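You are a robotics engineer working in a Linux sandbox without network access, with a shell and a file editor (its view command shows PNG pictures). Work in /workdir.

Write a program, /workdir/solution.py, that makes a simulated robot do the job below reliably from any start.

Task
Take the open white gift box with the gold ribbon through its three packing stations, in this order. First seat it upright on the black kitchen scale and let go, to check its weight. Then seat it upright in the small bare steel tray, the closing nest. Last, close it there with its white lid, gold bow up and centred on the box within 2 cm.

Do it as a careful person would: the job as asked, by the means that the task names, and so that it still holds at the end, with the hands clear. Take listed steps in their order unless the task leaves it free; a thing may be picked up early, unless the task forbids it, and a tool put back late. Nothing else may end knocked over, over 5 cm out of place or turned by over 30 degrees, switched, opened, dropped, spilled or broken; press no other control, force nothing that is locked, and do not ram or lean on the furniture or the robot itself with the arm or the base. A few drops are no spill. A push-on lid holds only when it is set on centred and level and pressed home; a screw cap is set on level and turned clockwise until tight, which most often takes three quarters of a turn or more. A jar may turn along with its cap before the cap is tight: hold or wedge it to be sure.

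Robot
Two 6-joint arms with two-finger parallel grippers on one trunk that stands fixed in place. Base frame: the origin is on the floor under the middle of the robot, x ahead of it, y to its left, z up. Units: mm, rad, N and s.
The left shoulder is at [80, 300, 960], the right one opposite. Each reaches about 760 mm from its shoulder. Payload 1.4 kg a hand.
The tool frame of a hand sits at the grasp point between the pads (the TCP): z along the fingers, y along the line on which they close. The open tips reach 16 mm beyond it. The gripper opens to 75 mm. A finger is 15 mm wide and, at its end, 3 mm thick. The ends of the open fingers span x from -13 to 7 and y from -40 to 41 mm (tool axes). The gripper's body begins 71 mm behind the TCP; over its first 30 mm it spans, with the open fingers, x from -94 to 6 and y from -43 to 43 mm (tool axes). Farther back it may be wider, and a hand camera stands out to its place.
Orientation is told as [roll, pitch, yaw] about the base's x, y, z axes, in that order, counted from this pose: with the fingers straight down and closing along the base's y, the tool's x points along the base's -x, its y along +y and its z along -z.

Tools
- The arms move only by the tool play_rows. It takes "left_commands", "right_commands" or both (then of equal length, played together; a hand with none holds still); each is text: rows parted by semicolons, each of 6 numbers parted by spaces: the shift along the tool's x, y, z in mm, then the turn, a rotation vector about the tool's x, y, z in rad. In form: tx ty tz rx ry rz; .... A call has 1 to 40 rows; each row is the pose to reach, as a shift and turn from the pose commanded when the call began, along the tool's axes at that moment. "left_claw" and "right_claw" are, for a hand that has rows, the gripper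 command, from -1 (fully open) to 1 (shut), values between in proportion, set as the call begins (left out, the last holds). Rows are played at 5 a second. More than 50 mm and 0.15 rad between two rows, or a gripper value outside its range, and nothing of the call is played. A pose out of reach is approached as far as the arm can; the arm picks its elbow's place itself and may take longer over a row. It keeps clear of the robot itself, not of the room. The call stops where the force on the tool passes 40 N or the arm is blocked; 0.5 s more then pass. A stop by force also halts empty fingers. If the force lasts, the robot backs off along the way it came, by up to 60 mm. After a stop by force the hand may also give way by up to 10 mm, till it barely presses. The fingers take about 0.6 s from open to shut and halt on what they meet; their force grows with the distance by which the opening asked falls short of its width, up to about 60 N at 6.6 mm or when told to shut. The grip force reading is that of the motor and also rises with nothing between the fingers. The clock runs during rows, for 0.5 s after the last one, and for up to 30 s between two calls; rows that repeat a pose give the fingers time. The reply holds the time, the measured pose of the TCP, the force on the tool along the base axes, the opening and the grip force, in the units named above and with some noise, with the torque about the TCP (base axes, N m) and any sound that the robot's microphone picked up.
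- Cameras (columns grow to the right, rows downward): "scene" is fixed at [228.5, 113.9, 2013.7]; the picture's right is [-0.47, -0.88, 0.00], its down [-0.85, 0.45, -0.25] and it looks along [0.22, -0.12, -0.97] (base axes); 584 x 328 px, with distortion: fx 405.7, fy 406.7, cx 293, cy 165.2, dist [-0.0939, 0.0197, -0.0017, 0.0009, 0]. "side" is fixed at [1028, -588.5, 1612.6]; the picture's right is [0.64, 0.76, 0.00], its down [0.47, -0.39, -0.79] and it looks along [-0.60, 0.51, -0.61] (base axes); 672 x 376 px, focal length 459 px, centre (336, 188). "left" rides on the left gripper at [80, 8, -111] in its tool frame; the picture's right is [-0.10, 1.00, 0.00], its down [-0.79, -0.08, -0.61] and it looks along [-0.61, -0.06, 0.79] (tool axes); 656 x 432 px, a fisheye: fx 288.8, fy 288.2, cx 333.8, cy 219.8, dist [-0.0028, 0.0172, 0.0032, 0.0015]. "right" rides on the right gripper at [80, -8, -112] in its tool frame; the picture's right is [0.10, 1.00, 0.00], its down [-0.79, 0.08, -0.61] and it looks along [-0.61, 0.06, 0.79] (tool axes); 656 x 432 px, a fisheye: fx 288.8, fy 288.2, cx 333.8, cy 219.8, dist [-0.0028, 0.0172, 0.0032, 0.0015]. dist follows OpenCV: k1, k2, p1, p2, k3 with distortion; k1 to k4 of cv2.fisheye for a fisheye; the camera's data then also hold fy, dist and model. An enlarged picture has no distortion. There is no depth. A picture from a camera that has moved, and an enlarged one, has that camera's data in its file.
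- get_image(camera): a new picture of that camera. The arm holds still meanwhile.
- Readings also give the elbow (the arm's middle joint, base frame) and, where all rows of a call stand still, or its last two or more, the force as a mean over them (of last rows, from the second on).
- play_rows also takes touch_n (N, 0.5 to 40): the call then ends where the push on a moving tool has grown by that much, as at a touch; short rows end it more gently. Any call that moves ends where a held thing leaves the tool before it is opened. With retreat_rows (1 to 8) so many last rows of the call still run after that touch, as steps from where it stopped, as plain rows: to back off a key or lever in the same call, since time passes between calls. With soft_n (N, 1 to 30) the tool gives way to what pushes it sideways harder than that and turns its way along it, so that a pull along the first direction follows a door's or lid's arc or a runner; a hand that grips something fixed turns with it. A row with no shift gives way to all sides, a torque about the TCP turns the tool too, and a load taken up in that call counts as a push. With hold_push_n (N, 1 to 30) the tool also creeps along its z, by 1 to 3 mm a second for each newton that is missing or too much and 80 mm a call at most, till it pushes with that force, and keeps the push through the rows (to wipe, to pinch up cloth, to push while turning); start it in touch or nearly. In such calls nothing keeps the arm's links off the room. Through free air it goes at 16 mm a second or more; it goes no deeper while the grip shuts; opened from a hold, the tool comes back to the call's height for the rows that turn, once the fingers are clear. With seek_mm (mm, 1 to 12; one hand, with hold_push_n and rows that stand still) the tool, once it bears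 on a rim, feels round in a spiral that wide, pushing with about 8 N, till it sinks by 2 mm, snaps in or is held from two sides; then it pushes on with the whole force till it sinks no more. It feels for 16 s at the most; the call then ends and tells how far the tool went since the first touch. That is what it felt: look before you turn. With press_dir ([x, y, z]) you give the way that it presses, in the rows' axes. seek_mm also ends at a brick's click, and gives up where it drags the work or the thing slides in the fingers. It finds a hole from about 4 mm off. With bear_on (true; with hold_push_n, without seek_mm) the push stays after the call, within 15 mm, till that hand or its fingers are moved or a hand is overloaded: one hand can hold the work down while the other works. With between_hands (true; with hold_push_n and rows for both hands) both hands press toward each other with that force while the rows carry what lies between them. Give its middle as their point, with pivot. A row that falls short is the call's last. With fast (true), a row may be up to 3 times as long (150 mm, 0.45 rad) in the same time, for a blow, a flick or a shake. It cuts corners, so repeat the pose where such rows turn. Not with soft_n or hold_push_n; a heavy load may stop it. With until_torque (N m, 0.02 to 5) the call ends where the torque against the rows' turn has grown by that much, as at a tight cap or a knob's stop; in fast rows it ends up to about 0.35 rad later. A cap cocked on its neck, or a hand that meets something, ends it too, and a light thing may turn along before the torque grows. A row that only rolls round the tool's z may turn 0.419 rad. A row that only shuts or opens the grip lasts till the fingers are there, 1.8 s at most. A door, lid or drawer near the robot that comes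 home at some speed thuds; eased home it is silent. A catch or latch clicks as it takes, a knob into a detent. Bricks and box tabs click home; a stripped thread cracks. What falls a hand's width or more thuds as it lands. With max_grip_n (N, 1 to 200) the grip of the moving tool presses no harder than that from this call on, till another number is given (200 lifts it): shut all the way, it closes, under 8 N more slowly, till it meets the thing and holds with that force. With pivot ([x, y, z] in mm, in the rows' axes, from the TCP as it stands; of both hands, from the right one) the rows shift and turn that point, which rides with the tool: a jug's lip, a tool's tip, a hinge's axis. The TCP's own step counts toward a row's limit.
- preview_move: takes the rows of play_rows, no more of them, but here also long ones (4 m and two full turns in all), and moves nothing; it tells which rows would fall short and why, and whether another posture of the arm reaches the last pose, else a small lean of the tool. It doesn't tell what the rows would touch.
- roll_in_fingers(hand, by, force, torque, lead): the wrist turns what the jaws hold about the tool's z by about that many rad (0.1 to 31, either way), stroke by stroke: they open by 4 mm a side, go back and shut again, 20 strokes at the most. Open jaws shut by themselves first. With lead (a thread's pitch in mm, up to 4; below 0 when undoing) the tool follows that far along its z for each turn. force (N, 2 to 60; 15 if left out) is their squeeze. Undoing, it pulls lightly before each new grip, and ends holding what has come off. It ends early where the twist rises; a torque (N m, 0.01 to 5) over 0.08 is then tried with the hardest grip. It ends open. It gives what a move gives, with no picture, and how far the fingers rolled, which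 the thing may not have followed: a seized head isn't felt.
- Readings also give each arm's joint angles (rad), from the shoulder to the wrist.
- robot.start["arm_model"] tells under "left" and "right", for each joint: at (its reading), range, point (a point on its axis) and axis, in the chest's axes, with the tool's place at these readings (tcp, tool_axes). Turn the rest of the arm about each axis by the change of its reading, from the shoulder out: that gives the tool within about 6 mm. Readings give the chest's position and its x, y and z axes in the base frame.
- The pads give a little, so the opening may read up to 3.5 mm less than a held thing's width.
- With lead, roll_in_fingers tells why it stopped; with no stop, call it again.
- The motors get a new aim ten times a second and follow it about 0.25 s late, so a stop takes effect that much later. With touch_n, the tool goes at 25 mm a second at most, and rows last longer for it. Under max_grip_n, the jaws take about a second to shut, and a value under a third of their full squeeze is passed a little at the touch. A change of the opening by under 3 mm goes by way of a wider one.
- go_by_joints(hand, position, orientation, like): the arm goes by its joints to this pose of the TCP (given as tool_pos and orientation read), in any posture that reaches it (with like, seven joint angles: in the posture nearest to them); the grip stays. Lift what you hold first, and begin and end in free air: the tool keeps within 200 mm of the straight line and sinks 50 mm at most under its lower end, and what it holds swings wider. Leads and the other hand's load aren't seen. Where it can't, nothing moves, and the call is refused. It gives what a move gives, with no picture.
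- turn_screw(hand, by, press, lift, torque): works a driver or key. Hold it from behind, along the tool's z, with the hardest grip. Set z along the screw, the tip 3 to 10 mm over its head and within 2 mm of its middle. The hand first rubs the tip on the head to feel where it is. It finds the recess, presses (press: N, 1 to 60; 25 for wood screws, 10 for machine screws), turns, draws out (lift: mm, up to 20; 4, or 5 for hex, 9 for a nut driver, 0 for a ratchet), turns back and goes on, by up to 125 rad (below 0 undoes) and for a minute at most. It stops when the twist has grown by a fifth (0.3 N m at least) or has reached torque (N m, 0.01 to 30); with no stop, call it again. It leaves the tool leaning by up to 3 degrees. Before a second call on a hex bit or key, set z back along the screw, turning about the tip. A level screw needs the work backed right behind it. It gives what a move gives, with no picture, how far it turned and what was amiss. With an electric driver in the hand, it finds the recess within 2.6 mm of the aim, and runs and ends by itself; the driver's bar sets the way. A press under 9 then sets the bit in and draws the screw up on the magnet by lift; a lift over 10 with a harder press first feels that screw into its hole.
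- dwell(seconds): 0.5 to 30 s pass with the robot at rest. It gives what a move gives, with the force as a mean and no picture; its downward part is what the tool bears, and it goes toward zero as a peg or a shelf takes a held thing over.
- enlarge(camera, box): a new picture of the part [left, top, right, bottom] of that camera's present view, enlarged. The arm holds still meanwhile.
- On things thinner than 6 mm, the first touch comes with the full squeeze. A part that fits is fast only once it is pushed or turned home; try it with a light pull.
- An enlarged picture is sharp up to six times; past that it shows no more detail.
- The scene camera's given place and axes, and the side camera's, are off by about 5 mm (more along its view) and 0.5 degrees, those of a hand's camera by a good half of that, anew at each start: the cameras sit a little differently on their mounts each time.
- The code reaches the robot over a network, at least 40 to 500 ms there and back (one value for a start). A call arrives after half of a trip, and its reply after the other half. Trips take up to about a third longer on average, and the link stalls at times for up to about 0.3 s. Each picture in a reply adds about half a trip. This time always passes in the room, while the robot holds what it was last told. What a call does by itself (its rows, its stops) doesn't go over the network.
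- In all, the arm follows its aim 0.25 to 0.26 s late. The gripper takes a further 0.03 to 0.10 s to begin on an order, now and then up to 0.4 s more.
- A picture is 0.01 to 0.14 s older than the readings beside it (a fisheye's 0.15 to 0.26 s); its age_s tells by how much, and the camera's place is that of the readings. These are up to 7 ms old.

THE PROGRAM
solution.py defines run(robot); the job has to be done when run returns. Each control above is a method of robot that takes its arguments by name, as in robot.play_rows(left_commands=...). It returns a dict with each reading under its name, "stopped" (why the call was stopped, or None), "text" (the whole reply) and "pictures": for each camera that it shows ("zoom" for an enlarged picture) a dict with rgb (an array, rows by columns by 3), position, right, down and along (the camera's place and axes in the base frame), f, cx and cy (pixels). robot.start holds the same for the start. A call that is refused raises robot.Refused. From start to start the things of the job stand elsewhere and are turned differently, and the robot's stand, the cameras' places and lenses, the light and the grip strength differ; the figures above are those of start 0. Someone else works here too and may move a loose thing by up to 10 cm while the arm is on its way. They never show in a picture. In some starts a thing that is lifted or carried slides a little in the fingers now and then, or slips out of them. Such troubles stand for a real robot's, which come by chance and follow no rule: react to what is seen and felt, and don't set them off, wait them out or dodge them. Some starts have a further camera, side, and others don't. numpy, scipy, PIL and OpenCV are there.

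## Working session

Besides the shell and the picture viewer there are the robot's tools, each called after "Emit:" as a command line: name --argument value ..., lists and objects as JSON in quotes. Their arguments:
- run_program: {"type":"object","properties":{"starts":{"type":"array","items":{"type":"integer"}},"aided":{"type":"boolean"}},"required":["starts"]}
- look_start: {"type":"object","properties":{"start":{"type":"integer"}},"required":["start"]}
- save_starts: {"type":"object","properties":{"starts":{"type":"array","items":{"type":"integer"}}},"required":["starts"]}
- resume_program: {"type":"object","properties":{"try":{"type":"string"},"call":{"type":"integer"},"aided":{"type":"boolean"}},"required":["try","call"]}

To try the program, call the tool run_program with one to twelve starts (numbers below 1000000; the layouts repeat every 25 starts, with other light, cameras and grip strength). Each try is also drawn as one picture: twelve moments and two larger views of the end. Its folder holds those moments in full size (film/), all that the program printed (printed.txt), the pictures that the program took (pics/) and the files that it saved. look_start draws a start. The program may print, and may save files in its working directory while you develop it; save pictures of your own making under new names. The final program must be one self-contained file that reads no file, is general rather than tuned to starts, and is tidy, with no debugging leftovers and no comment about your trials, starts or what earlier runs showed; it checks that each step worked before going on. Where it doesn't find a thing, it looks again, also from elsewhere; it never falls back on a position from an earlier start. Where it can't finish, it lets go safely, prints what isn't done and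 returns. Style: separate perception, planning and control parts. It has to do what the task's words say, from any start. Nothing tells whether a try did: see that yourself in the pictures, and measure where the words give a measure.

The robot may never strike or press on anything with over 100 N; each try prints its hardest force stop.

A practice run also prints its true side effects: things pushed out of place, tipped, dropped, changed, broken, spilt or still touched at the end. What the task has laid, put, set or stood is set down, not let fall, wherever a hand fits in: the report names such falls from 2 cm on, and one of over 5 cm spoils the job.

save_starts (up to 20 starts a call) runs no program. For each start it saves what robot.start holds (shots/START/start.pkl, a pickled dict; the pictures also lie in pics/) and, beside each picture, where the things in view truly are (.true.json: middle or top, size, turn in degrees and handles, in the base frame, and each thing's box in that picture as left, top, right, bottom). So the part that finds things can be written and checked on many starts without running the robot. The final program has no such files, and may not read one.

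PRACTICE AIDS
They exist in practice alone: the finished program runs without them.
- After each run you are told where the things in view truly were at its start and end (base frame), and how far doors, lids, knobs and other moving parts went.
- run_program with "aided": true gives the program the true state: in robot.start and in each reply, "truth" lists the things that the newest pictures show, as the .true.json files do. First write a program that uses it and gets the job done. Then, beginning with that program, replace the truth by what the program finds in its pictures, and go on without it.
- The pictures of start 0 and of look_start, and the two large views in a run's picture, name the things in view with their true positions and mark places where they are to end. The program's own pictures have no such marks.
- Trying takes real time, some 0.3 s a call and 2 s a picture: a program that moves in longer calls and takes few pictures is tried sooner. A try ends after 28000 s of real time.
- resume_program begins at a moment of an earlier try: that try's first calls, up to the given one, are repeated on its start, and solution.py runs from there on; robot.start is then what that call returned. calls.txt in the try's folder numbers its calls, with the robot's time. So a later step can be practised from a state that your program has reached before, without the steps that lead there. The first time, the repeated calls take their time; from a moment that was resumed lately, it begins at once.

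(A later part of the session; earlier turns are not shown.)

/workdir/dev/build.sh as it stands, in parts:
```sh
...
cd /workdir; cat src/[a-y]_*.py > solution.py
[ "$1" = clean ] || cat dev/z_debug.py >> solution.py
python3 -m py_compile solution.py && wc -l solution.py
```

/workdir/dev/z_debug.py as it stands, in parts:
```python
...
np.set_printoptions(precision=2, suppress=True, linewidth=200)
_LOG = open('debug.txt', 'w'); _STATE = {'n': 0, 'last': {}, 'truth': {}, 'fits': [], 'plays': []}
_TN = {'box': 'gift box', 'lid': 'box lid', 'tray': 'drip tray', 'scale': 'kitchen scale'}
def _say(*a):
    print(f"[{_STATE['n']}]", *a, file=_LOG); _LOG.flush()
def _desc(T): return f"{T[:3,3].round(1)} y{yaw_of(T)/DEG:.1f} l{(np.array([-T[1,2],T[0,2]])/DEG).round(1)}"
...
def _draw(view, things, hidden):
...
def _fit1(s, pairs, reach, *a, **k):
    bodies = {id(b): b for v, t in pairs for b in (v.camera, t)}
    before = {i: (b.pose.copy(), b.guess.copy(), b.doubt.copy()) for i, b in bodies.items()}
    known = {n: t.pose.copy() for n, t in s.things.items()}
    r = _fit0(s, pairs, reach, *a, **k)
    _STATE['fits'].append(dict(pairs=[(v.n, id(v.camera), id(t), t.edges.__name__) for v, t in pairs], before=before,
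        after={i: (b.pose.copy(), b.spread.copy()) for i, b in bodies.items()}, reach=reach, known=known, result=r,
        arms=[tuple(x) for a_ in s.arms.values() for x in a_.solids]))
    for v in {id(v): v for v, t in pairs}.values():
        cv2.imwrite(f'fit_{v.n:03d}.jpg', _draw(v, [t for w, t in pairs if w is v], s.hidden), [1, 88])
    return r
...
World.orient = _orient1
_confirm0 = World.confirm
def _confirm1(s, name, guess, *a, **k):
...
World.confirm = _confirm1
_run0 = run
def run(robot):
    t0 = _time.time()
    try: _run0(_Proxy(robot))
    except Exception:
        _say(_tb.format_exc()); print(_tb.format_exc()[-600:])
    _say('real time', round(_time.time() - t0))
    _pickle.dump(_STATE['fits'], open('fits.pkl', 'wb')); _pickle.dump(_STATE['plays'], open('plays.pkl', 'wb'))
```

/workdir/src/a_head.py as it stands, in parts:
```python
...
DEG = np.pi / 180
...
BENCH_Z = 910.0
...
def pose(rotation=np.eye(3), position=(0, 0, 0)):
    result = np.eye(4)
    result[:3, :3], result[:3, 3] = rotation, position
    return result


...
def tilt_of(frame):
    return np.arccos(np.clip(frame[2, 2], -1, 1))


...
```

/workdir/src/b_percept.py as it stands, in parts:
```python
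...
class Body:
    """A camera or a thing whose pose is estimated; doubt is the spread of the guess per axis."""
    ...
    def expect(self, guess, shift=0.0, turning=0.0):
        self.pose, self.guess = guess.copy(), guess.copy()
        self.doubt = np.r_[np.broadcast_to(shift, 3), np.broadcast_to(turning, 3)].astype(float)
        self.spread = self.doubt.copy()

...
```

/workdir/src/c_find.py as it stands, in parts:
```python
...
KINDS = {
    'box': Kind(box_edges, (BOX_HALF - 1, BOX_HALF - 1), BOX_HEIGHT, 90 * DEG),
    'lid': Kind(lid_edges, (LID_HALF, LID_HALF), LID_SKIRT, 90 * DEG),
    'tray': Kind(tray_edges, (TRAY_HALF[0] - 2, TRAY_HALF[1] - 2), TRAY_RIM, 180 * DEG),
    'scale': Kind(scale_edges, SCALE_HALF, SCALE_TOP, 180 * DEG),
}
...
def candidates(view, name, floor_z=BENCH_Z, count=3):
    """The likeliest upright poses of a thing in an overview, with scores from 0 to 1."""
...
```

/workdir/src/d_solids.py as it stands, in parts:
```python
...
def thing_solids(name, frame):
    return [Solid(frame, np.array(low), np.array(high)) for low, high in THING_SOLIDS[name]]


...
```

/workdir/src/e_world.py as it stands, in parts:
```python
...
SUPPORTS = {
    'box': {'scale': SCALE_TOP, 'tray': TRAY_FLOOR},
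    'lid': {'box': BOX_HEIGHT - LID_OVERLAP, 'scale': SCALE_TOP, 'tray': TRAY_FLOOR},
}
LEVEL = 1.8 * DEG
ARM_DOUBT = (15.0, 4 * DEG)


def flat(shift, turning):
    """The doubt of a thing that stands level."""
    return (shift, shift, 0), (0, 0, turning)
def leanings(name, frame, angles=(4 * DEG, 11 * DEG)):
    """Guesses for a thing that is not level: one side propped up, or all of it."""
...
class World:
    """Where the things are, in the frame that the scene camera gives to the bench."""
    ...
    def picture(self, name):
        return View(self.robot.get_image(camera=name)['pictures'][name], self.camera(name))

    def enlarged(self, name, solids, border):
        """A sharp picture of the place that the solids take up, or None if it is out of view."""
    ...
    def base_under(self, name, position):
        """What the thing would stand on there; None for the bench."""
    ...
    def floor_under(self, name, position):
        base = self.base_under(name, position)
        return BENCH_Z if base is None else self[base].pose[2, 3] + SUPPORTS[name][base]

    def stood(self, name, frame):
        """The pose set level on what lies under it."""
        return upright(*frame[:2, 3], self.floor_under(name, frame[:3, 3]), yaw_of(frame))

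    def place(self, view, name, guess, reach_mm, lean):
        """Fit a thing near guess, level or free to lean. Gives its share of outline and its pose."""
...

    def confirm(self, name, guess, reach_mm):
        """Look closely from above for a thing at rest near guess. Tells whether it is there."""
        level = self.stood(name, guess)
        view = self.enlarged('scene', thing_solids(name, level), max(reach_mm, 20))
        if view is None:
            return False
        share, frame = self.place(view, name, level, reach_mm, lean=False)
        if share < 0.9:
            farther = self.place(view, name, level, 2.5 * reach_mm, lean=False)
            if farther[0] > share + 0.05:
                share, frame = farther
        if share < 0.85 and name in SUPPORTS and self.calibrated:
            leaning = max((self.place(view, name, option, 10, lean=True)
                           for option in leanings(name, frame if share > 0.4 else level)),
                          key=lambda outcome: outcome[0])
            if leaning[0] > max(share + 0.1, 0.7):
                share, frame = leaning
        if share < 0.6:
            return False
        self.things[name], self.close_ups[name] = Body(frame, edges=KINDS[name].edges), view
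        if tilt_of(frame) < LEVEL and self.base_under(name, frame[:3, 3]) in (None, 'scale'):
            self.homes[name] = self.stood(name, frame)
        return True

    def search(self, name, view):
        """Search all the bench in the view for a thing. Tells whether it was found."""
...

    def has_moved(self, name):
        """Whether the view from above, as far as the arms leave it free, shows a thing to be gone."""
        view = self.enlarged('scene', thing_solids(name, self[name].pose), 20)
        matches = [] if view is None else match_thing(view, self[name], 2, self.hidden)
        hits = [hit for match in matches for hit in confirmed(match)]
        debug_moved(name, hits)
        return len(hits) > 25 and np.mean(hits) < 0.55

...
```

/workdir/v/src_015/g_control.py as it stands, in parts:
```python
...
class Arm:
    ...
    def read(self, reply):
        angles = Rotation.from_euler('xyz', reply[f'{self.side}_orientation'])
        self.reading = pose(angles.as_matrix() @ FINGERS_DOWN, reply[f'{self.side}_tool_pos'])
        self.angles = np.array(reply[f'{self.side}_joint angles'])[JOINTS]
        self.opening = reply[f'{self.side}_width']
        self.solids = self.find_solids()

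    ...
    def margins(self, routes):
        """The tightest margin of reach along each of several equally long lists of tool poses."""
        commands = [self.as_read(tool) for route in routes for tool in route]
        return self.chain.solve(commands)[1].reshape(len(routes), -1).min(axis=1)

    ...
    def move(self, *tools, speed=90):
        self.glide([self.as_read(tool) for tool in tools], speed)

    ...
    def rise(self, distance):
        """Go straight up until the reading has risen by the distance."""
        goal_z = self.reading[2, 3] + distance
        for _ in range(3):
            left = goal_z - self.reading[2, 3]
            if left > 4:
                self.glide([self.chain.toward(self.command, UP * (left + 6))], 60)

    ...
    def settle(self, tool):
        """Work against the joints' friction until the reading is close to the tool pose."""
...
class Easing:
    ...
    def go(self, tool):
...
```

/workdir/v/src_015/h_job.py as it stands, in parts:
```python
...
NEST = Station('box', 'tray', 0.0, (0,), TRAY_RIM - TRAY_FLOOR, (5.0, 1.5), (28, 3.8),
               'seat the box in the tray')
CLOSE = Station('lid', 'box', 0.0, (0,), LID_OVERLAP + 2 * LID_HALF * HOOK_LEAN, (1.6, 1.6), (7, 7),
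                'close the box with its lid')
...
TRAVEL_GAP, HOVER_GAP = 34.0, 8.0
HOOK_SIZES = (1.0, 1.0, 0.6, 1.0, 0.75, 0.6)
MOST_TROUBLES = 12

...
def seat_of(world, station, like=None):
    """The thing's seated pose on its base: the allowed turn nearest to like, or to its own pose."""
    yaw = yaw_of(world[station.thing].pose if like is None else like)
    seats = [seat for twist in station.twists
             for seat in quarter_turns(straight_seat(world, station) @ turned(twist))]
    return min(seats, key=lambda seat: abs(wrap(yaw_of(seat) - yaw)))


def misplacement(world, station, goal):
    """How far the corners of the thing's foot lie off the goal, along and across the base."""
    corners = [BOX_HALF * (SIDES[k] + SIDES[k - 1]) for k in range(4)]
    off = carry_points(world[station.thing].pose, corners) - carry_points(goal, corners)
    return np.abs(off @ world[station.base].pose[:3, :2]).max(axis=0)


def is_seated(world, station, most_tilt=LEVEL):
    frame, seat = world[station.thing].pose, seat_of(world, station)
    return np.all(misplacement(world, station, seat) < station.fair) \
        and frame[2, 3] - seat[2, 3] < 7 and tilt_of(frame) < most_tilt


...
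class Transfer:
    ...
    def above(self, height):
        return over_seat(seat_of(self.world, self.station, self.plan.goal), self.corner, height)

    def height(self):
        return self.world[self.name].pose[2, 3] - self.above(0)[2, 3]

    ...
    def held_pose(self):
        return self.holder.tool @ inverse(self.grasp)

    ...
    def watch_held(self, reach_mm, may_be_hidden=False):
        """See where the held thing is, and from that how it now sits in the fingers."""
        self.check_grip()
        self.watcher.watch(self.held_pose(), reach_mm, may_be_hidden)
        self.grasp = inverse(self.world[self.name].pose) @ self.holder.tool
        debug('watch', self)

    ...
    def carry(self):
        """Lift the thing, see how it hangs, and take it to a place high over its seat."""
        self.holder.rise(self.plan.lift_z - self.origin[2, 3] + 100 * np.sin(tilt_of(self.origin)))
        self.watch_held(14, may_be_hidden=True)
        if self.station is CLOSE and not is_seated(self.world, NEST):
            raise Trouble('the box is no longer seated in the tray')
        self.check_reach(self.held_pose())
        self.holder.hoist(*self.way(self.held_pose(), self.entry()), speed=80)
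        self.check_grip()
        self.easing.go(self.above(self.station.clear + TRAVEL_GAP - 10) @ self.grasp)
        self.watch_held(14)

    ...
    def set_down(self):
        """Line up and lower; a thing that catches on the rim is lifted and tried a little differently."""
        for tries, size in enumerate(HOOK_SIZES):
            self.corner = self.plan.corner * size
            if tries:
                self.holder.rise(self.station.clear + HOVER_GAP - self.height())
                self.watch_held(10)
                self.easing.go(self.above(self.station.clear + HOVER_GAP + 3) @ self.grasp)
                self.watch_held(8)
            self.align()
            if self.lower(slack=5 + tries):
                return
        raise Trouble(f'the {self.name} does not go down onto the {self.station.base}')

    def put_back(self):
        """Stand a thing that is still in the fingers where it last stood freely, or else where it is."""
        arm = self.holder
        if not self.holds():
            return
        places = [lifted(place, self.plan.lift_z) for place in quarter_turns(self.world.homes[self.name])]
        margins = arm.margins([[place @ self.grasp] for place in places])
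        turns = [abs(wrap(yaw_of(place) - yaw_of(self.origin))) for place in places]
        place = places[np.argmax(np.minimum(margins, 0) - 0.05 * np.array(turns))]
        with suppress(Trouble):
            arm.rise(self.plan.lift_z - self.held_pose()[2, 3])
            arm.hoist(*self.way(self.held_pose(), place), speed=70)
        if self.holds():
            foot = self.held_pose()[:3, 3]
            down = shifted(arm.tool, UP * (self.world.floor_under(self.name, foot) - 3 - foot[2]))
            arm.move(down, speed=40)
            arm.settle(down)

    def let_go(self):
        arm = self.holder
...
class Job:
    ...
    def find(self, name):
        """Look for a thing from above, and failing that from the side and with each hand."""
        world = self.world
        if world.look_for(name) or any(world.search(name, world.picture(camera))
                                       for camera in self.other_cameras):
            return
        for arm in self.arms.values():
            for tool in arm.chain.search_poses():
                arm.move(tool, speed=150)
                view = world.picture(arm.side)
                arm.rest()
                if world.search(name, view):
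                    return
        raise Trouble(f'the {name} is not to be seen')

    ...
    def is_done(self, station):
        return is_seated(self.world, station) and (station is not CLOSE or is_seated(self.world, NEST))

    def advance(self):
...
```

```bash
cd /workdir; python3 - <<'E'
p='src/e_world.py'; s=open(p).read()
a=s.index('    def confirm(self'); b=s.index('    def has_moved(self')
s=s[:a]+'''    def examine(self, name, guess, reach_mm):
        """Look closely from above for a thing at rest near guess."""
        level = self.stood(name, guess)
        view = self.enlarged('scene', thing_solids(name, level), max(reach_mm, 20))
        if view is None:
            return Finding(0, guess, None)
        share, frame = self.place(view, name, level, reach_mm, lean=False)
        if share < 0.9:
            farther = self.place(view, name, level, 2.5 * reach_mm, lean=False)
            if farther[0] > share + 0.05:
                share, frame = farther
        if share < 0.85 and name in SUPPORTS and self.calibrated:
            leaning = max((self.place(view, name, option, 10, lean=True)
                           for option in leanings(name, frame if share > 0.4 else level)),
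                          key=lambda outcome: outcome[0])
            if leaning[0] > max(share + 0.1, 0.7):
                share, frame = leaning
        return Finding(share, frame, view)

    def guesses(self, name, overview):
        """Where a thing may be, and within what reach: where it was, then where the overview shows its like."""
        if overview is None:
            if name in self.things:
                yield self[name].pose, 10
            overview = self.picture('scene')
        floors = [BENCH_Z] + [self[base].pose[2, 3] + rise for base, rise in
                              SUPPORTS.get(name, {}).items() if base in self.things and rise > 10]
        options = [(score, guess) for floor in floors for score, guess in candidates(overview, name, floor)
                   if score > 0.1 and abs(self.floor_under(name, guess[:3, 3]) - floor) < 20]
        for _, guess in sorted(options, key=lambda option: -option[0])[:4]:
            yield guess, 12 if overview.camera is self.scene else 28

    def look_for(self, name, overview=None):
        """Bring a thing's pose up to date, from above or from an overview. Tells whether it was seen."""
        best = Finding(0.6, None, None)
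        for guess, reach_mm in self.guesses(name, overview):
            finding = self.examine(name, guess, reach_mm)
            if finding.share > best.share + 0.05 * (best.view is not None):
                best = finding
            if best.share > 0.8:
                break
        if best.view is None:
            return False
        self.things[name], self.close_ups[name] = Body(best.frame, edges=KINDS[name].edges), best.view
        if tilt_of(best.frame) < LEVEL and self.base_under(name, best.frame[:3, 3]) in (None, 'scale'):
            self.homes[name] = self.stood(name, best.frame)
        return True

'''+s[b:]
s=s.replace('''ARM_DOUBT = (15.0, 4 * DEG)
''','''ARM_DOUBT = (15.0, 4 * DEG)

# How much of a thing's outline a close-up confirms at the pose found, and that close-up.
Finding = namedtuple('Finding', 'share frame view')
''')
open(p,'w').write(s)

p='src/h_job.py'; s=open(p).read()
s=s.replace('''        if world.look_for(name) or any(world.search(name, world.picture(camera))
                                       for camera in self.other_cameras):''','''        if world.look_for(name) or any(world.look_for(name, world.picture(camera))
                                       for camera in self.other_cameras):''')
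s=s.replace("if world.search(name, view):","if world.look_for(name, view):")
s=s.replace('''HOOK_SIZES = (1.0, 1.0, 0.6, 1.0, 0.75, 0.6)
''','''HOOKS = ((1, 1), (1, 1), (0.6, 0.6), (1, -1), (-1, 1), (0.75, 0.75))
''')
s=s.replace('''        for tries, size in enumerate(HOOK_SIZES):
            self.corner = self.plan.corner * size
            if tries:
                self.holder.rise(self.station.clear + HOVER_GAP - self.height())
                self.watch_held(10)
                self.easing.go(self.above(self.station.clear + HOVER_GAP + 3) @ self.grasp)
''','''        hover = self.station.clear + HOVER_GAP
        for tries, hook in enumerate(HOOKS):
            self.corner = self.plan.corner * (*hook, 0)
            if min(hook) < 0 and self.holder.margins([[self.above(hover) @ self.grasp]])[0] < 0.03:
                self.corner = self.plan.corner
            if tries:
                self.holder.rise(hover - self.height())
                self.watch_held(10)
                self.easing.go(self.above(hover + 3) @ self.grasp)
''')
s=s.replace('''            arm.move(down, speed=40)
            arm.settle(down)
''','''            arm.move(down, speed=40)
            arm.settle(down)
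            self.world[self.name].expect(self.held_pose())
''')
s=s.replace('''def is_seated(world, station, most_tilt=LEVEL):
    frame, seat = world[station.thing].pose, seat_of(world, station)
    return np.all(misplacement(world, station, seat) < station.fair) \\''','''def is_seated(world, station, most_tilt=LEVEL, leeway=0):
    frame, seat = world[station.thing].pose, seat_of(world, station)
    return np.all(misplacement(world, station, seat) - leeway < station.fair) \\''')
s=s.replace('''        return is_seated(self.world, station) and (station is not CLOSE or is_seated(self.world, NEST))
''','''        """Whether the thing is seated; under its lid, the box's own place is known less closely."""
        return is_seated(self.world, station) and (station is not CLOSE or is_seated(self.world, NEST, leeway=5))
''')
s=s.replace("if self.station is CLOSE and not is_seated(self.world, NEST):","if self.station is CLOSE and not is_seated(self.world, NEST, leeway=1.5):")
open(p,'w').write(s)

p='dev/z_debug.py'; s=open(p).read()
a=s.index('_confirm0 = World.confirm'); b=s.index('_run0 = run')
s=s[:a]+'''_examine0 = World.examine
def _examine1(s, name, guess, *a, **k):
    n0 = len(_STATE['fits']); r = _examine0(s, name, guess, *a, **k)
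    _say('confirm', name, r.share > 0.8, round(float(r.share), 2), 'fits', (len(_STATE['fits']) - n0) // 2, _desc(r.frame))
    return r
World.examine = _examine1
_track0 = World.track
def _track1(s, name, guess, base, watcher, reach):
    n0 = len(_STATE['fits']); known = {n: t.pose.copy() for n, t in s.things.items()}; cam = watcher.tool @ watcher.mount
    _STATE['quiet'] = True; _STATE['views'] = {}
    r = _track0(s, name, guess, base, watcher, reach)
    _STATE['quiet'] = False; del _STATE['fits'][n0:]
    _STATE['tracks'].append(dict(n=_STATE['n'], name=name, base=base, scene=s.scene.pose, camera=cam, guess=guess, under=known[base], reach=reach, known=known,
        arms=[tuple(x) for a_ in s.arms.values() for x in a_.solids], old=(s[name].pose, s[base].pose, None), truth=dict(_STATE['truth']), seen=r))
    for v in _STATE['views'].values():
        if v.camera is not s.scene: v.camera.expect(watcher.tool @ watcher.mount)
        cv2.imwrite(f'fit_{v.n:03d}.jpg', _draw(v, [s[name], s[base]], s.hidden), [1, 88])
    return r
World.track = _track1
'''+s[b:]
s=s.replace("'fits': [], 'plays': []}","'fits': [], 'plays': [], 'tracks': []}")
s=s.replace("""    for v in {id(v): v for v, t in pairs}.values():
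        cv2.imwrite""","""    if _STATE.get('quiet'):
        _STATE['views'].update({v.n: v for v, t in pairs if v.free.all()}); return r
    for v in {id(v): v for v, t in pairs}.values():
        cv2.imwrite""")
s=s.replace("_pickle.dump(_STATE['plays'], open('plays.pkl', 'wb'))","_pickle.dump(_STATE['plays'], open('plays.pkl', 'wb')); _pickle.dump(_STATE['tracks'], open('tracks.pkl', 'wb'))")
open(p,'w').write(s)
E
dev/build.sh; grep -n "search(\|confirm(" src/*.py dev/t1[0-3].py dev/t8.py | head; ls dev; python3 -c "import pyflakes" 2>&1 | tail -1
```

```text
1808 solution.py
build.sh
kin.py
lags.py
lib.py
meas.py
mont.py
overview.py
probe_base.py
replay.py
show.sh
t1.py
t10.py
t11.py
t12.py
t13.py
t14.py
t15.py
t16.py
t17.py
t18.py
t19.py
t2.py
t20.py
t3.py
t4.py
t5.py
t6.py
t7.py
t8.py
t9.py
x_track.py
z_debug.py
z_exp.py
ModuleNotFoundError: No module named 'pyflakes'
```

```bash
cd /workdir; ls; wc -l src/*.py solution.py dev/z_debug.py; cat dev/build.sh; cat dev/show.sh
```

```text
__pycache__
dev
pics
runs
shots
solution.py
src
start0
v
    86 src/a_head.py
   331 src/b_percept.py
   103 src/c_find.py
    65 src/d_solids.py
   319 src/e_world.py
   247 src/f_plan.py
   179 src/g_control.py
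   376 src/h_job.py
  1808 solution.py
   102 dev/z_debug.py
  3616 total
#!/bin/bash
cd /workdir; cat src/[a-y]_*.py > solution.py
[ "$1" = clean ] || cat dev/z_debug.py >> solution.py
python3 -m py_compile solution.py && wc -l solution.py
show () 
{ 
    grep -v 'confirm .* True' runs/$1/debug.txt | grep -v 'stops so far' | awk -v a=$2 -v b=$3 '{n=substr($1,2)+0; if(n>=a&&n<=b)print}' | sed 's/  */ /g; s/watch //' | cut -c1-200
}
```

```bash
cd /workdir; cat src/h_job.py
```

```text
# ================================================================ the job

# ahead: the seat's offset along the base's x; twists: the turns (degrees) that the thing may have
# on it; clear: the height above the seat at which the thing clears the base's top; aim and fair: the
# misplacement (along and across the base) allowed before lowering and at the end.
Station = namedtuple('Station', 'thing base ahead twists clear aim fair words')
WEIGH = Station('box', 'scale', PAN_AHEAD, (0, 15, -15, 30, -30), 0.0, (3.5, 3.0), (12, 12),
                'weigh the box on the scale')
NEST = Station('box', 'tray', 0.0, (0,), TRAY_RIM - TRAY_FLOOR, (5.0, 1.5), (28, 3.8),
               'seat the box in the tray')
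CLOSE = Station('lid', 'box', 0.0, (0,), LID_OVERLAP + 2 * LID_HALF * HOOK_LEAN, (1.6, 1.6), (7, 7),
                'close the box with its lid')

HELD_OPENING = {'box': (1.2, 6.0), 'lid': (6.0, 40.0)}
GRIP_FORCE = 40
TRAVEL_GAP, HOVER_GAP = 34.0, 8.0
HOOKS = ((1, 1), (1, 1), (0.6, 0.6), (1, -1), (-1, 1), (0.75, 0.75))
MOST_TROUBLES = 12


def straight_seat(world, station):
    return world[station.base].pose @ upright(station.ahead, 0, SUPPORTS[station.thing][station.base], 0)


def seat_of(world, station, like=None):
    """The thing's seated pose on its base: the allowed turn nearest to like, or to its own pose."""
    yaw = yaw_of(world[station.thing].pose if like is None else like)
    seats = [seat for twist in station.twists
             for seat in quarter_turns(straight_seat(world, station) @ turned(twist))]
    return min(seats, key=lambda seat: abs(wrap(yaw_of(seat) - yaw)))


def misplacement(world, station, goal):
    """How far the corners of the thing's foot lie off the goal, along and across the base."""
    corners = [BOX_HALF * (SIDES[k] + SIDES[k - 1]) for k in range(4)]
    off = carry_points(world[station.thing].pose, corners) - carry_points(goal, corners)
    return np.abs(off @ world[station.base].pose[:3, :2]).max(axis=0)


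def is_seated(world, station, most_tilt=LEVEL, leeway=0):
    frame, seat = world[station.thing].pose, seat_of(world, station)
    return np.all(misplacement(world, station, seat) - leeway < station.fair) \
        and frame[2, 3] - seat[2, 3] < 7 and tilt_of(frame) < most_tilt


class Watcher:
    """An arm whose camera watches a station from the side, out of the way of the busy solids."""

    def __init__(self, world, station, arm, busy):
        self.world, self.station, self.arm = world, station, arm
        seat = seat_of(world, station)
        self.lookout = plan_lookout(arm.chain, arm.mount, np.r_[seat[:2, 3], BENCH_Z + 65], busy,
                                    world.solids() + thing_solids(station.thing, seat),
                                    world.scene.pose[:3, 3])

    def post(self):
        self.arm.move(self.lookout, speed=150)
        self.arm.grip(OPEN, 2)
        if not self.world.orient(self.arm):
            raise Trouble(f'the {self.arm.side} hand does not see the things where they were')

    def watch(self, guess, reach_mm, may_be_hidden=False):
        name, base = self.station.thing, self.station.base
        thing_seen, base_seen = self.world.track(name, guess, base, self.arm, reach_mm)
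        if not base_seen:
            raise Trouble(f'the {base} is not where it was')
        if not thing_seen and not may_be_hidden:
            raise Trouble(f'the {name} is not where it should be')


class Transfer:
    """One thing taken to its seat: one arm carries it while the other watches."""

    def __init__(self, world, station):
        self.world, self.station, self.name = world, station, station.thing
        start, seat = world[self.name].pose, straight_seat(world, station)
        others = world.solids(but=[self.name])
        lowest = max(start[2, 3], seat[2, 3] + station.clear, BENCH_Z + SCALE_TOP) + TRAVEL_GAP
        lift_z = travel_height(self.name, start, seat_of(world, station), lowest, others)
        for self.plan in plan_moves(world.arms.values(), self.name, start, seat, station.twists,
                                    lift_z, others):
            self.holder, self.grasp, self.corner = self.plan.arm, self.plan.grasp, self.plan.corner
            self.origin = start @ self.plan.skew
            other_arm = next(arm for arm in world.arms.values() if arm is not self.holder)
            self.watcher = Watcher(world, station, other_arm, self.swept_solids())
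            if self.watcher.lookout is not None:
                break
        else:
            raise Trouble(f'the arms cannot take the {self.name} to the {station.base}')
        self.easing = Easing(self.holder, difference(self.above(station.clear + 1),
                                                     self.above(station.clear))[:3])
        self.reaching = False

    def run(self):
        try:
            self.watcher.post()
            self.pick()
            self.carry()
            self.set_down()
        except Trouble:
            self.put_back()
            raise
        finally:
            self.let_go()
        self.watcher.watch(self.world[self.name].pose, 8)
        debug('done', self)
        if not is_seated(self.world, self.station):
            raise Trouble(f'the {self.name} does not sit right on the {self.station.base}')

    # ---- where things are

    def above(self, height):
        return over_seat(seat_of(self.world, self.station, self.plan.goal), self.corner, height)

    def height(self):
        return self.world[self.name].pose[2, 3] - self.above(0)[2, 3]

    def entry(self):
        return self.above(self.plan.lift_z - self.above(0)[2, 3])

    def held_pose(self):
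        return self.holder.tool @ inverse(self.grasp)

    def way(self, start, end):
        """Tool poses that carry the thing at its travel height from over start to end."""
        start = lifted(start, self.plan.lift_z)
        return [frame @ self.grasp for frame in (start, *between(start, end, 3))]

    def swept_solids(self):
        chain = self.holder.chain
        tools = self.way(self.origin, self.entry()) + [backed(self.origin @ self.grasp, 110, 25)]
        return [solid for tool, angles in zip(tools, chain.solve(tools)[0])
                for solid in hand_solids(tool) + chain.link_solids(angles)]

    def deviation(self):
        """How far the thing is off its way down: sideways at its corners, and in lean."""
        goal = self.above(self.height())
        return misplacement(self.world, self.station, goal), tilt_of(inverse(goal) @ self.world[self.name].pose)

    # ---- checks

    def check_sight(self, doubt=None):
        if not self.world.sight(self.holder, self.name, doubt):
            raise Trouble(f'the {self.holder.side} hand does not see the {self.name} where it was')
        if doubt and self.world.has_moved(self.name):
            raise Trouble(f'the {self.name} has been moved')

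    def check_reach(self, start):
        frames = start, lifted(start, self.plan.lift_z), self.entry(), self.above(0)
        if self.holder.margins([[frame @ self.grasp for frame in frames]])[0] < -0.1:
            raise Trouble(f'with this grip the {self.station.base} is out of reach')

    def holds(self):
        low, high = HELD_OPENING[self.name]
        return self.holder.claw == SHUT and low < self.holder.opening < high

    def check_grip(self):
        if not self.holds():
            raise Trouble(f'the {self.name} is not in the fingers')

    def watch_held(self, reach_mm, may_be_hidden=False):
        """See where the held thing is, and from that how it now sits in the fingers."""
        self.check_grip()
        self.watcher.watch(self.held_pose(), reach_mm, may_be_hidden)
        self.grasp = inverse(self.world[self.name].pose) @ self.holder.tool
        debug('watch', self)

    # ---- steps

    def pick(self):
        """Close in on the thing in three stages, looking after each, and grip it."""
        world, arm = self.world, self.holder
        far = backed(self.origin @ self.grasp, 110, 25)
        arm.move(arm.chain.raised(far, BENCH_Z + 190), far, speed=130)
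        self.check_sight()
        self.origin = world[self.name].pose @ self.plan.skew
        self.check_reach(self.origin)
        goal = self.origin @ self.grasp
        self.reaching = True
        arm.hoist(backed(goal, 55, 10), speed=80)
        self.check_sight((5, 1.5 * DEG))
        arm.hoist(shifted(goal, UP * 2), speed=50)
        self.check_sight((3, 1 * DEG))
        arm.settle(goal)
        debug('at grasp', self)
        self.grasp = inverse(self.origin) @ arm.tool
        arm.grip(SHUT, 7, max_grip_n=GRIP_FORCE)
        debug('gripped', self)
        self.check_grip()

    def carry(self):
        """Lift the thing, see how it hangs, and take it to a place high over its seat."""
        self.holder.rise(self.plan.lift_z - self.origin[2, 3] + 100 * np.sin(tilt_of(self.origin)))
        self.watch_held(14, may_be_hidden=True)
        if self.station is CLOSE and not is_seated(self.world, NEST, leeway=1.5):
            raise Trouble('the box is no longer seated in the tray')
        self.check_reach(self.held_pose())
        self.holder.hoist(*self.way(self.held_pose(), self.entry()), speed=80)
        self.check_grip()
        self.easing.go(self.above(self.station.clear + TRAVEL_GAP - 10) @ self.grasp)
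        self.watch_held(14)

    def align(self):
        """Bring the thing onto its way down, just clear of the base; each try widens the aim a little."""
        for tries in range(10):
            off, lean = self.deviation()
            low = self.height() < self.station.clear + HOVER_GAP + 8
            if low and max(*(off / self.station.aim), lean / (1.2 * DEG)) < 1 + 0.1 * tries:
                return
            gap = HOVER_GAP + 6 * (off.max() > 7 or lean > 3 * DEG)
            self.easing.go(self.above(self.station.clear + gap) @ self.grasp)
            self.watch_held(6)
        raise Trouble(f'the {self.name} cannot be lined up with the {self.station.base}')

    def descend(self, aim):
        before = self.height()
        heights = np.linspace(before, aim, int(abs(before - aim) / 3) + 2)[1:]
        self.holder.follow([self.above(height) @ self.grasp for height in heights])
        self.watch_held(6)

    def lower(self, slack):
        """Lower the thing past the base's rim, then onto its seat. Tells whether it got there."""
        past_rim = self.station.clear / 3 + 1
        if self.height() > past_rim + 8:
            self.descend(past_rim)
        if self.height() > past_rim + 6:
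            return False
        for _ in range(2):
            self.descend(-5)
            if self.height() < slack:
                return is_seated(self.world, self.station, most_tilt=3 * DEG)
            if self.station is not CLOSE:
                break
        return False

    def set_down(self):
        """Line up and lower; a thing that catches on the rim is lifted and tried a little differently."""
        hover = self.station.clear + HOVER_GAP
        for tries, hook in enumerate(HOOKS):
            self.corner = self.plan.corner * (*hook, 0)
            if min(hook) < 0 and self.holder.margins([[self.above(hover) @ self.grasp]])[0] < 0.03:
                self.corner = self.plan.corner
            if tries:
                self.holder.rise(hover - self.height())
                self.watch_held(10)
                self.easing.go(self.above(hover + 3) @ self.grasp)
                self.watch_held(8)
            self.align()
            if self.lower(slack=5 + tries):
                return
        raise Trouble(f'the {self.name} does not go down onto the {self.station.base}')

    def put_back(self):
        """Stand a thing that is still in the fingers where it last stood freely, or else where it is."""
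        arm = self.holder
        if not self.holds():
            return
        places = [lifted(place, self.plan.lift_z) for place in quarter_turns(self.world.homes[self.name])]
        margins = arm.margins([[place @ self.grasp] for place in places])
        turns = [abs(wrap(yaw_of(place) - yaw_of(self.origin))) for place in places]
        place = places[np.argmax(np.minimum(margins, 0) - 0.05 * np.array(turns))]
        with suppress(Trouble):
            arm.rise(self.plan.lift_z - self.held_pose()[2, 3])
            arm.hoist(*self.way(self.held_pose(), place), speed=70)
        if self.holds():
            foot = self.held_pose()[:3, 3]
            down = shifted(arm.tool, UP * (self.world.floor_under(self.name, foot) - 3 - foot[2]))
            arm.move(down, speed=40)
            arm.settle(down)
            self.world[self.name].expect(self.held_pose())

    def let_go(self):
        arm = self.holder
        if arm.claw == SHUT:
            arm.relax()
            arm.grip(-0.3, 5)
            arm.claw = OPEN
        if self.reaching:
            away = difference(backed(arm.tool, 50, 30), arm.tool)[:3]
            arm.glide([arm.chain.toward(arm.reading, away)], 60)
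        arm.rest()


class Job:
    def __init__(self, robot):
        self.arms = {side: Arm(robot, side) for side in ('left', 'right')}
        self.world = World(robot, self.arms)
        self.other_cameras = [name for name in robot.start['pictures'] if name == 'side']
        self.undone = [WEIGH, NEST, CLOSE]

    def rest(self):
        for arm in self.arms.values():
            arm.rest()

    def find(self, name):
        """Look for a thing from above, and failing that from the side and with each hand."""
        world = self.world
        if world.look_for(name) or any(world.look_for(name, world.picture(camera))
                                       for camera in self.other_cameras):
            return
        for arm in self.arms.values():
            for tool in arm.chain.search_poses():
                arm.move(tool, speed=150)
                view = world.picture(arm.side)
                arm.rest()
                if world.look_for(name, view):
                    return
        raise Trouble(f'the {name} is not to be seen')

    def survey(self):
        for name in ('scale', 'tray', 'box', 'lid'):
            self.find(name)
        self.world.calibrate()

    def box_is_covered(self):
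        return self.world['lid'].pose[2, 3] > BENCH_Z + BOX_HEIGHT / 2

    def look_again(self, station):
        """Bring the bench up to date for a station; a box under its lid keeps its last place."""
        self.find(station.thing)
        if not (station is CLOSE and self.box_is_covered()):
            self.find(station.base)
        for name in KINDS:
            if name not in (station.thing, station.base):
                self.world.look_for(name)

    def inspect(self, station):
        """Look from the side at a thing that seems to be seated already."""
        for arm, other in (self.arms.values(), reversed(self.arms.values())):
            watcher = Watcher(self.world, station, arm, other.solids)
            if watcher.lookout is not None:
                watcher.post()
                watcher.watch(self.world[station.thing].pose, 10)
                arm.rest()
                return

    def is_done(self, station):
        """Whether the thing is seated; under its lid, the box's own place is known less closely."""
        return is_seated(self.world, station) and (station is not CLOSE or is_seated(self.world, NEST, leeway=5))

    def advance(self):
        station = self.undone[0]
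        self.look_again(station)
        if station is CLOSE and not is_seated(self.world, NEST) and not self.box_is_covered():
            self.undone.insert(0, NEST)
            raise Trouble('the box is no longer seated in the tray')
        if self.is_done(station):
            self.inspect(station)
        if not self.is_done(station):
            Transfer(self.world, station).run()
        self.rest()
        if self.is_done(station):
            self.undone.pop(0)
        else:
            raise Trouble('the closed box does not sit right in the tray')

    def run(self):
        troubles = 0
        while self.undone and troubles < MOST_TROUBLES:
            try:
                self.rest()
                if not self.world.calibrated:
                    self.survey()
                self.advance()
            except Trouble as trouble:
                troubles += 1
                print(f'Trouble: {trouble}.')
                debug_say(trouble)
        if self.undone:
            print('Not done: ' + '; '.join(station.words for station in self.undone) + '.')


def run(robot):
    Job(robot).run()
```

Emit:
run_program --starts '[19,23]' --aided true

```text
start 19: the program ran to its end; ended at 230 s after 156 calls; force stops 0; side effects: none; picture: runs/016_start19/film.png
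truly, at the start (base frame, mm): gift box middle [475.0, 431.0, 958.0], turned -68.0 degrees; kitchen scale pan top [528.0, 150.0, 928.0], turned -90.0 degrees; drip tray top [460.0, -63.0, 912.0], turned -171.0 degrees; box lid middle [480.0, -313.0, 936.0], turned -54.0 degrees; tool drawer middle [537.0, -580.0, 829.0], slid to 0.0 (shut 0.0, open 300.0)
truly, at the end (base frame, mm): gift box middle [462.0, -60.0, 962.0], turned -81.0 degrees; kitchen scale pan top [528.0, 150.0, 928.0], turned -90.0 degrees; drip tray top [461.0, -63.0, 912.0], turned -171.0 degrees; box lid middle [463.0, -61.0, 1011.0], turned 9.0 degrees; kitchen scale tare button middle [424.0, 95.0, 929.0], slid to -0.0 (shut 0.0, open 2.0); kitchen scale middle [510.0, 150.0, 919.0], turned -90.0 degrees; tool drawer middle [537.0, -580.0, 829.0], slid to 0.0 (shut 0.0, open 300.0)
truly, parts that move: tool drawer slides from 0 (shut) to 300 (open) mm: 0 at the start, 0 to 0 on the way, 0 at the end; kitchen scale tare button slides from 0 (shut) to 2 (open) mm: -0 at the start, -0 to -0 on the way, -0 at the end; label drawer slides from 0 (shut) to 300 (open) mm: 0 at the start, 0 to 0 on the way, 0 at the end; wick drawer slides from 0 (shut) to 300 (open) mm: 0 at the start, 0 to 0 on the way, 0 at the end; thermometer key slides from 0 (shut) to 2 (open) mm: -0 at the start, -0 to -0 on the way, -0 at the end
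Trouble: the left hand does not see the box where it was.

start 23: the program ran to its end; ended at 211 s after 141 calls; force stops 0; side effects: none; picture: runs/016_start23/film.png
truly, at the start (base frame, mm): gift box middle [539.0, 370.0, 958.0], turned -166.0 degrees; kitchen scale pan top [528.0, 150.0, 928.0], turned -90.0 degrees; drip tray top [488.0, -120.0, 912.0], turned -85.0 degrees; box lid middle [481.0, -415.0, 936.0], turned -154.0 degrees; kitchen scale tare button middle [424.0, 95.0, 929.0], slid to -0.0 (shut 0.0, open 2.0); kitchen scale middle [510.0, 150.0, 919.0], turned -90.0 degrees; label drawer middle [537.0, 180.0, 829.0], slid to 0.0 (shut 0.0, open 300.0); tool drawer middle [537.0, -580.0, 829.0], slid to 0.0 (shut 0.0, open 300.0); drip tray middle [485.0, -120.0, 915.0], turned -85.0 degrees
truly, at the end (base frame, mm): gift box middle [486.0, -118.0, 962.0], turned 96.0 degrees; kitchen scale pan top [528.0, 150.0, 928.0], turned -90.0 degrees; drip tray top [488.0, -120.0, 912.0], turned -85.0 degrees; box lid middle [486.0, -118.0, 1011.0], turned -174.0 degrees; kitchen scale tare button middle [424.0, 95.0, 929.0], slid to -0.0 (shut 0.0, open 2.0); kitchen scale middle [510.0, 150.0, 919.0], turned -90.0 degrees; drip tray middle [485.0, -120.0, 915.0], turned -85.0 degrees; tool drawer middle [537.0, -580.0, 829.0], slid to 0.0 (shut 0.0, open 300.0)
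truly, parts that move: kitchen scale tare button slides from 0 (shut) to 2 (open) mm: -0 at the start, -0 to -0 on the way, -0 at the end; label drawer slides from 0 (shut) to 300 (open) mm: 0 at the start, 0 to 0 on the way, 0 at the end; tool drawer slides from 0 (shut) to 300 (open) mm: 0 at the start, 0 to 0 on the way, 0 at the end; thermometer key slides from 0 (shut) to 2 (open) mm: -0 at the start, -0 to -0 on the way, -0 at the end; dial turns from 0 (shut) to 355 (open) degrees: 0 at the start, 0 to 0 on the way, 0 at the end
```

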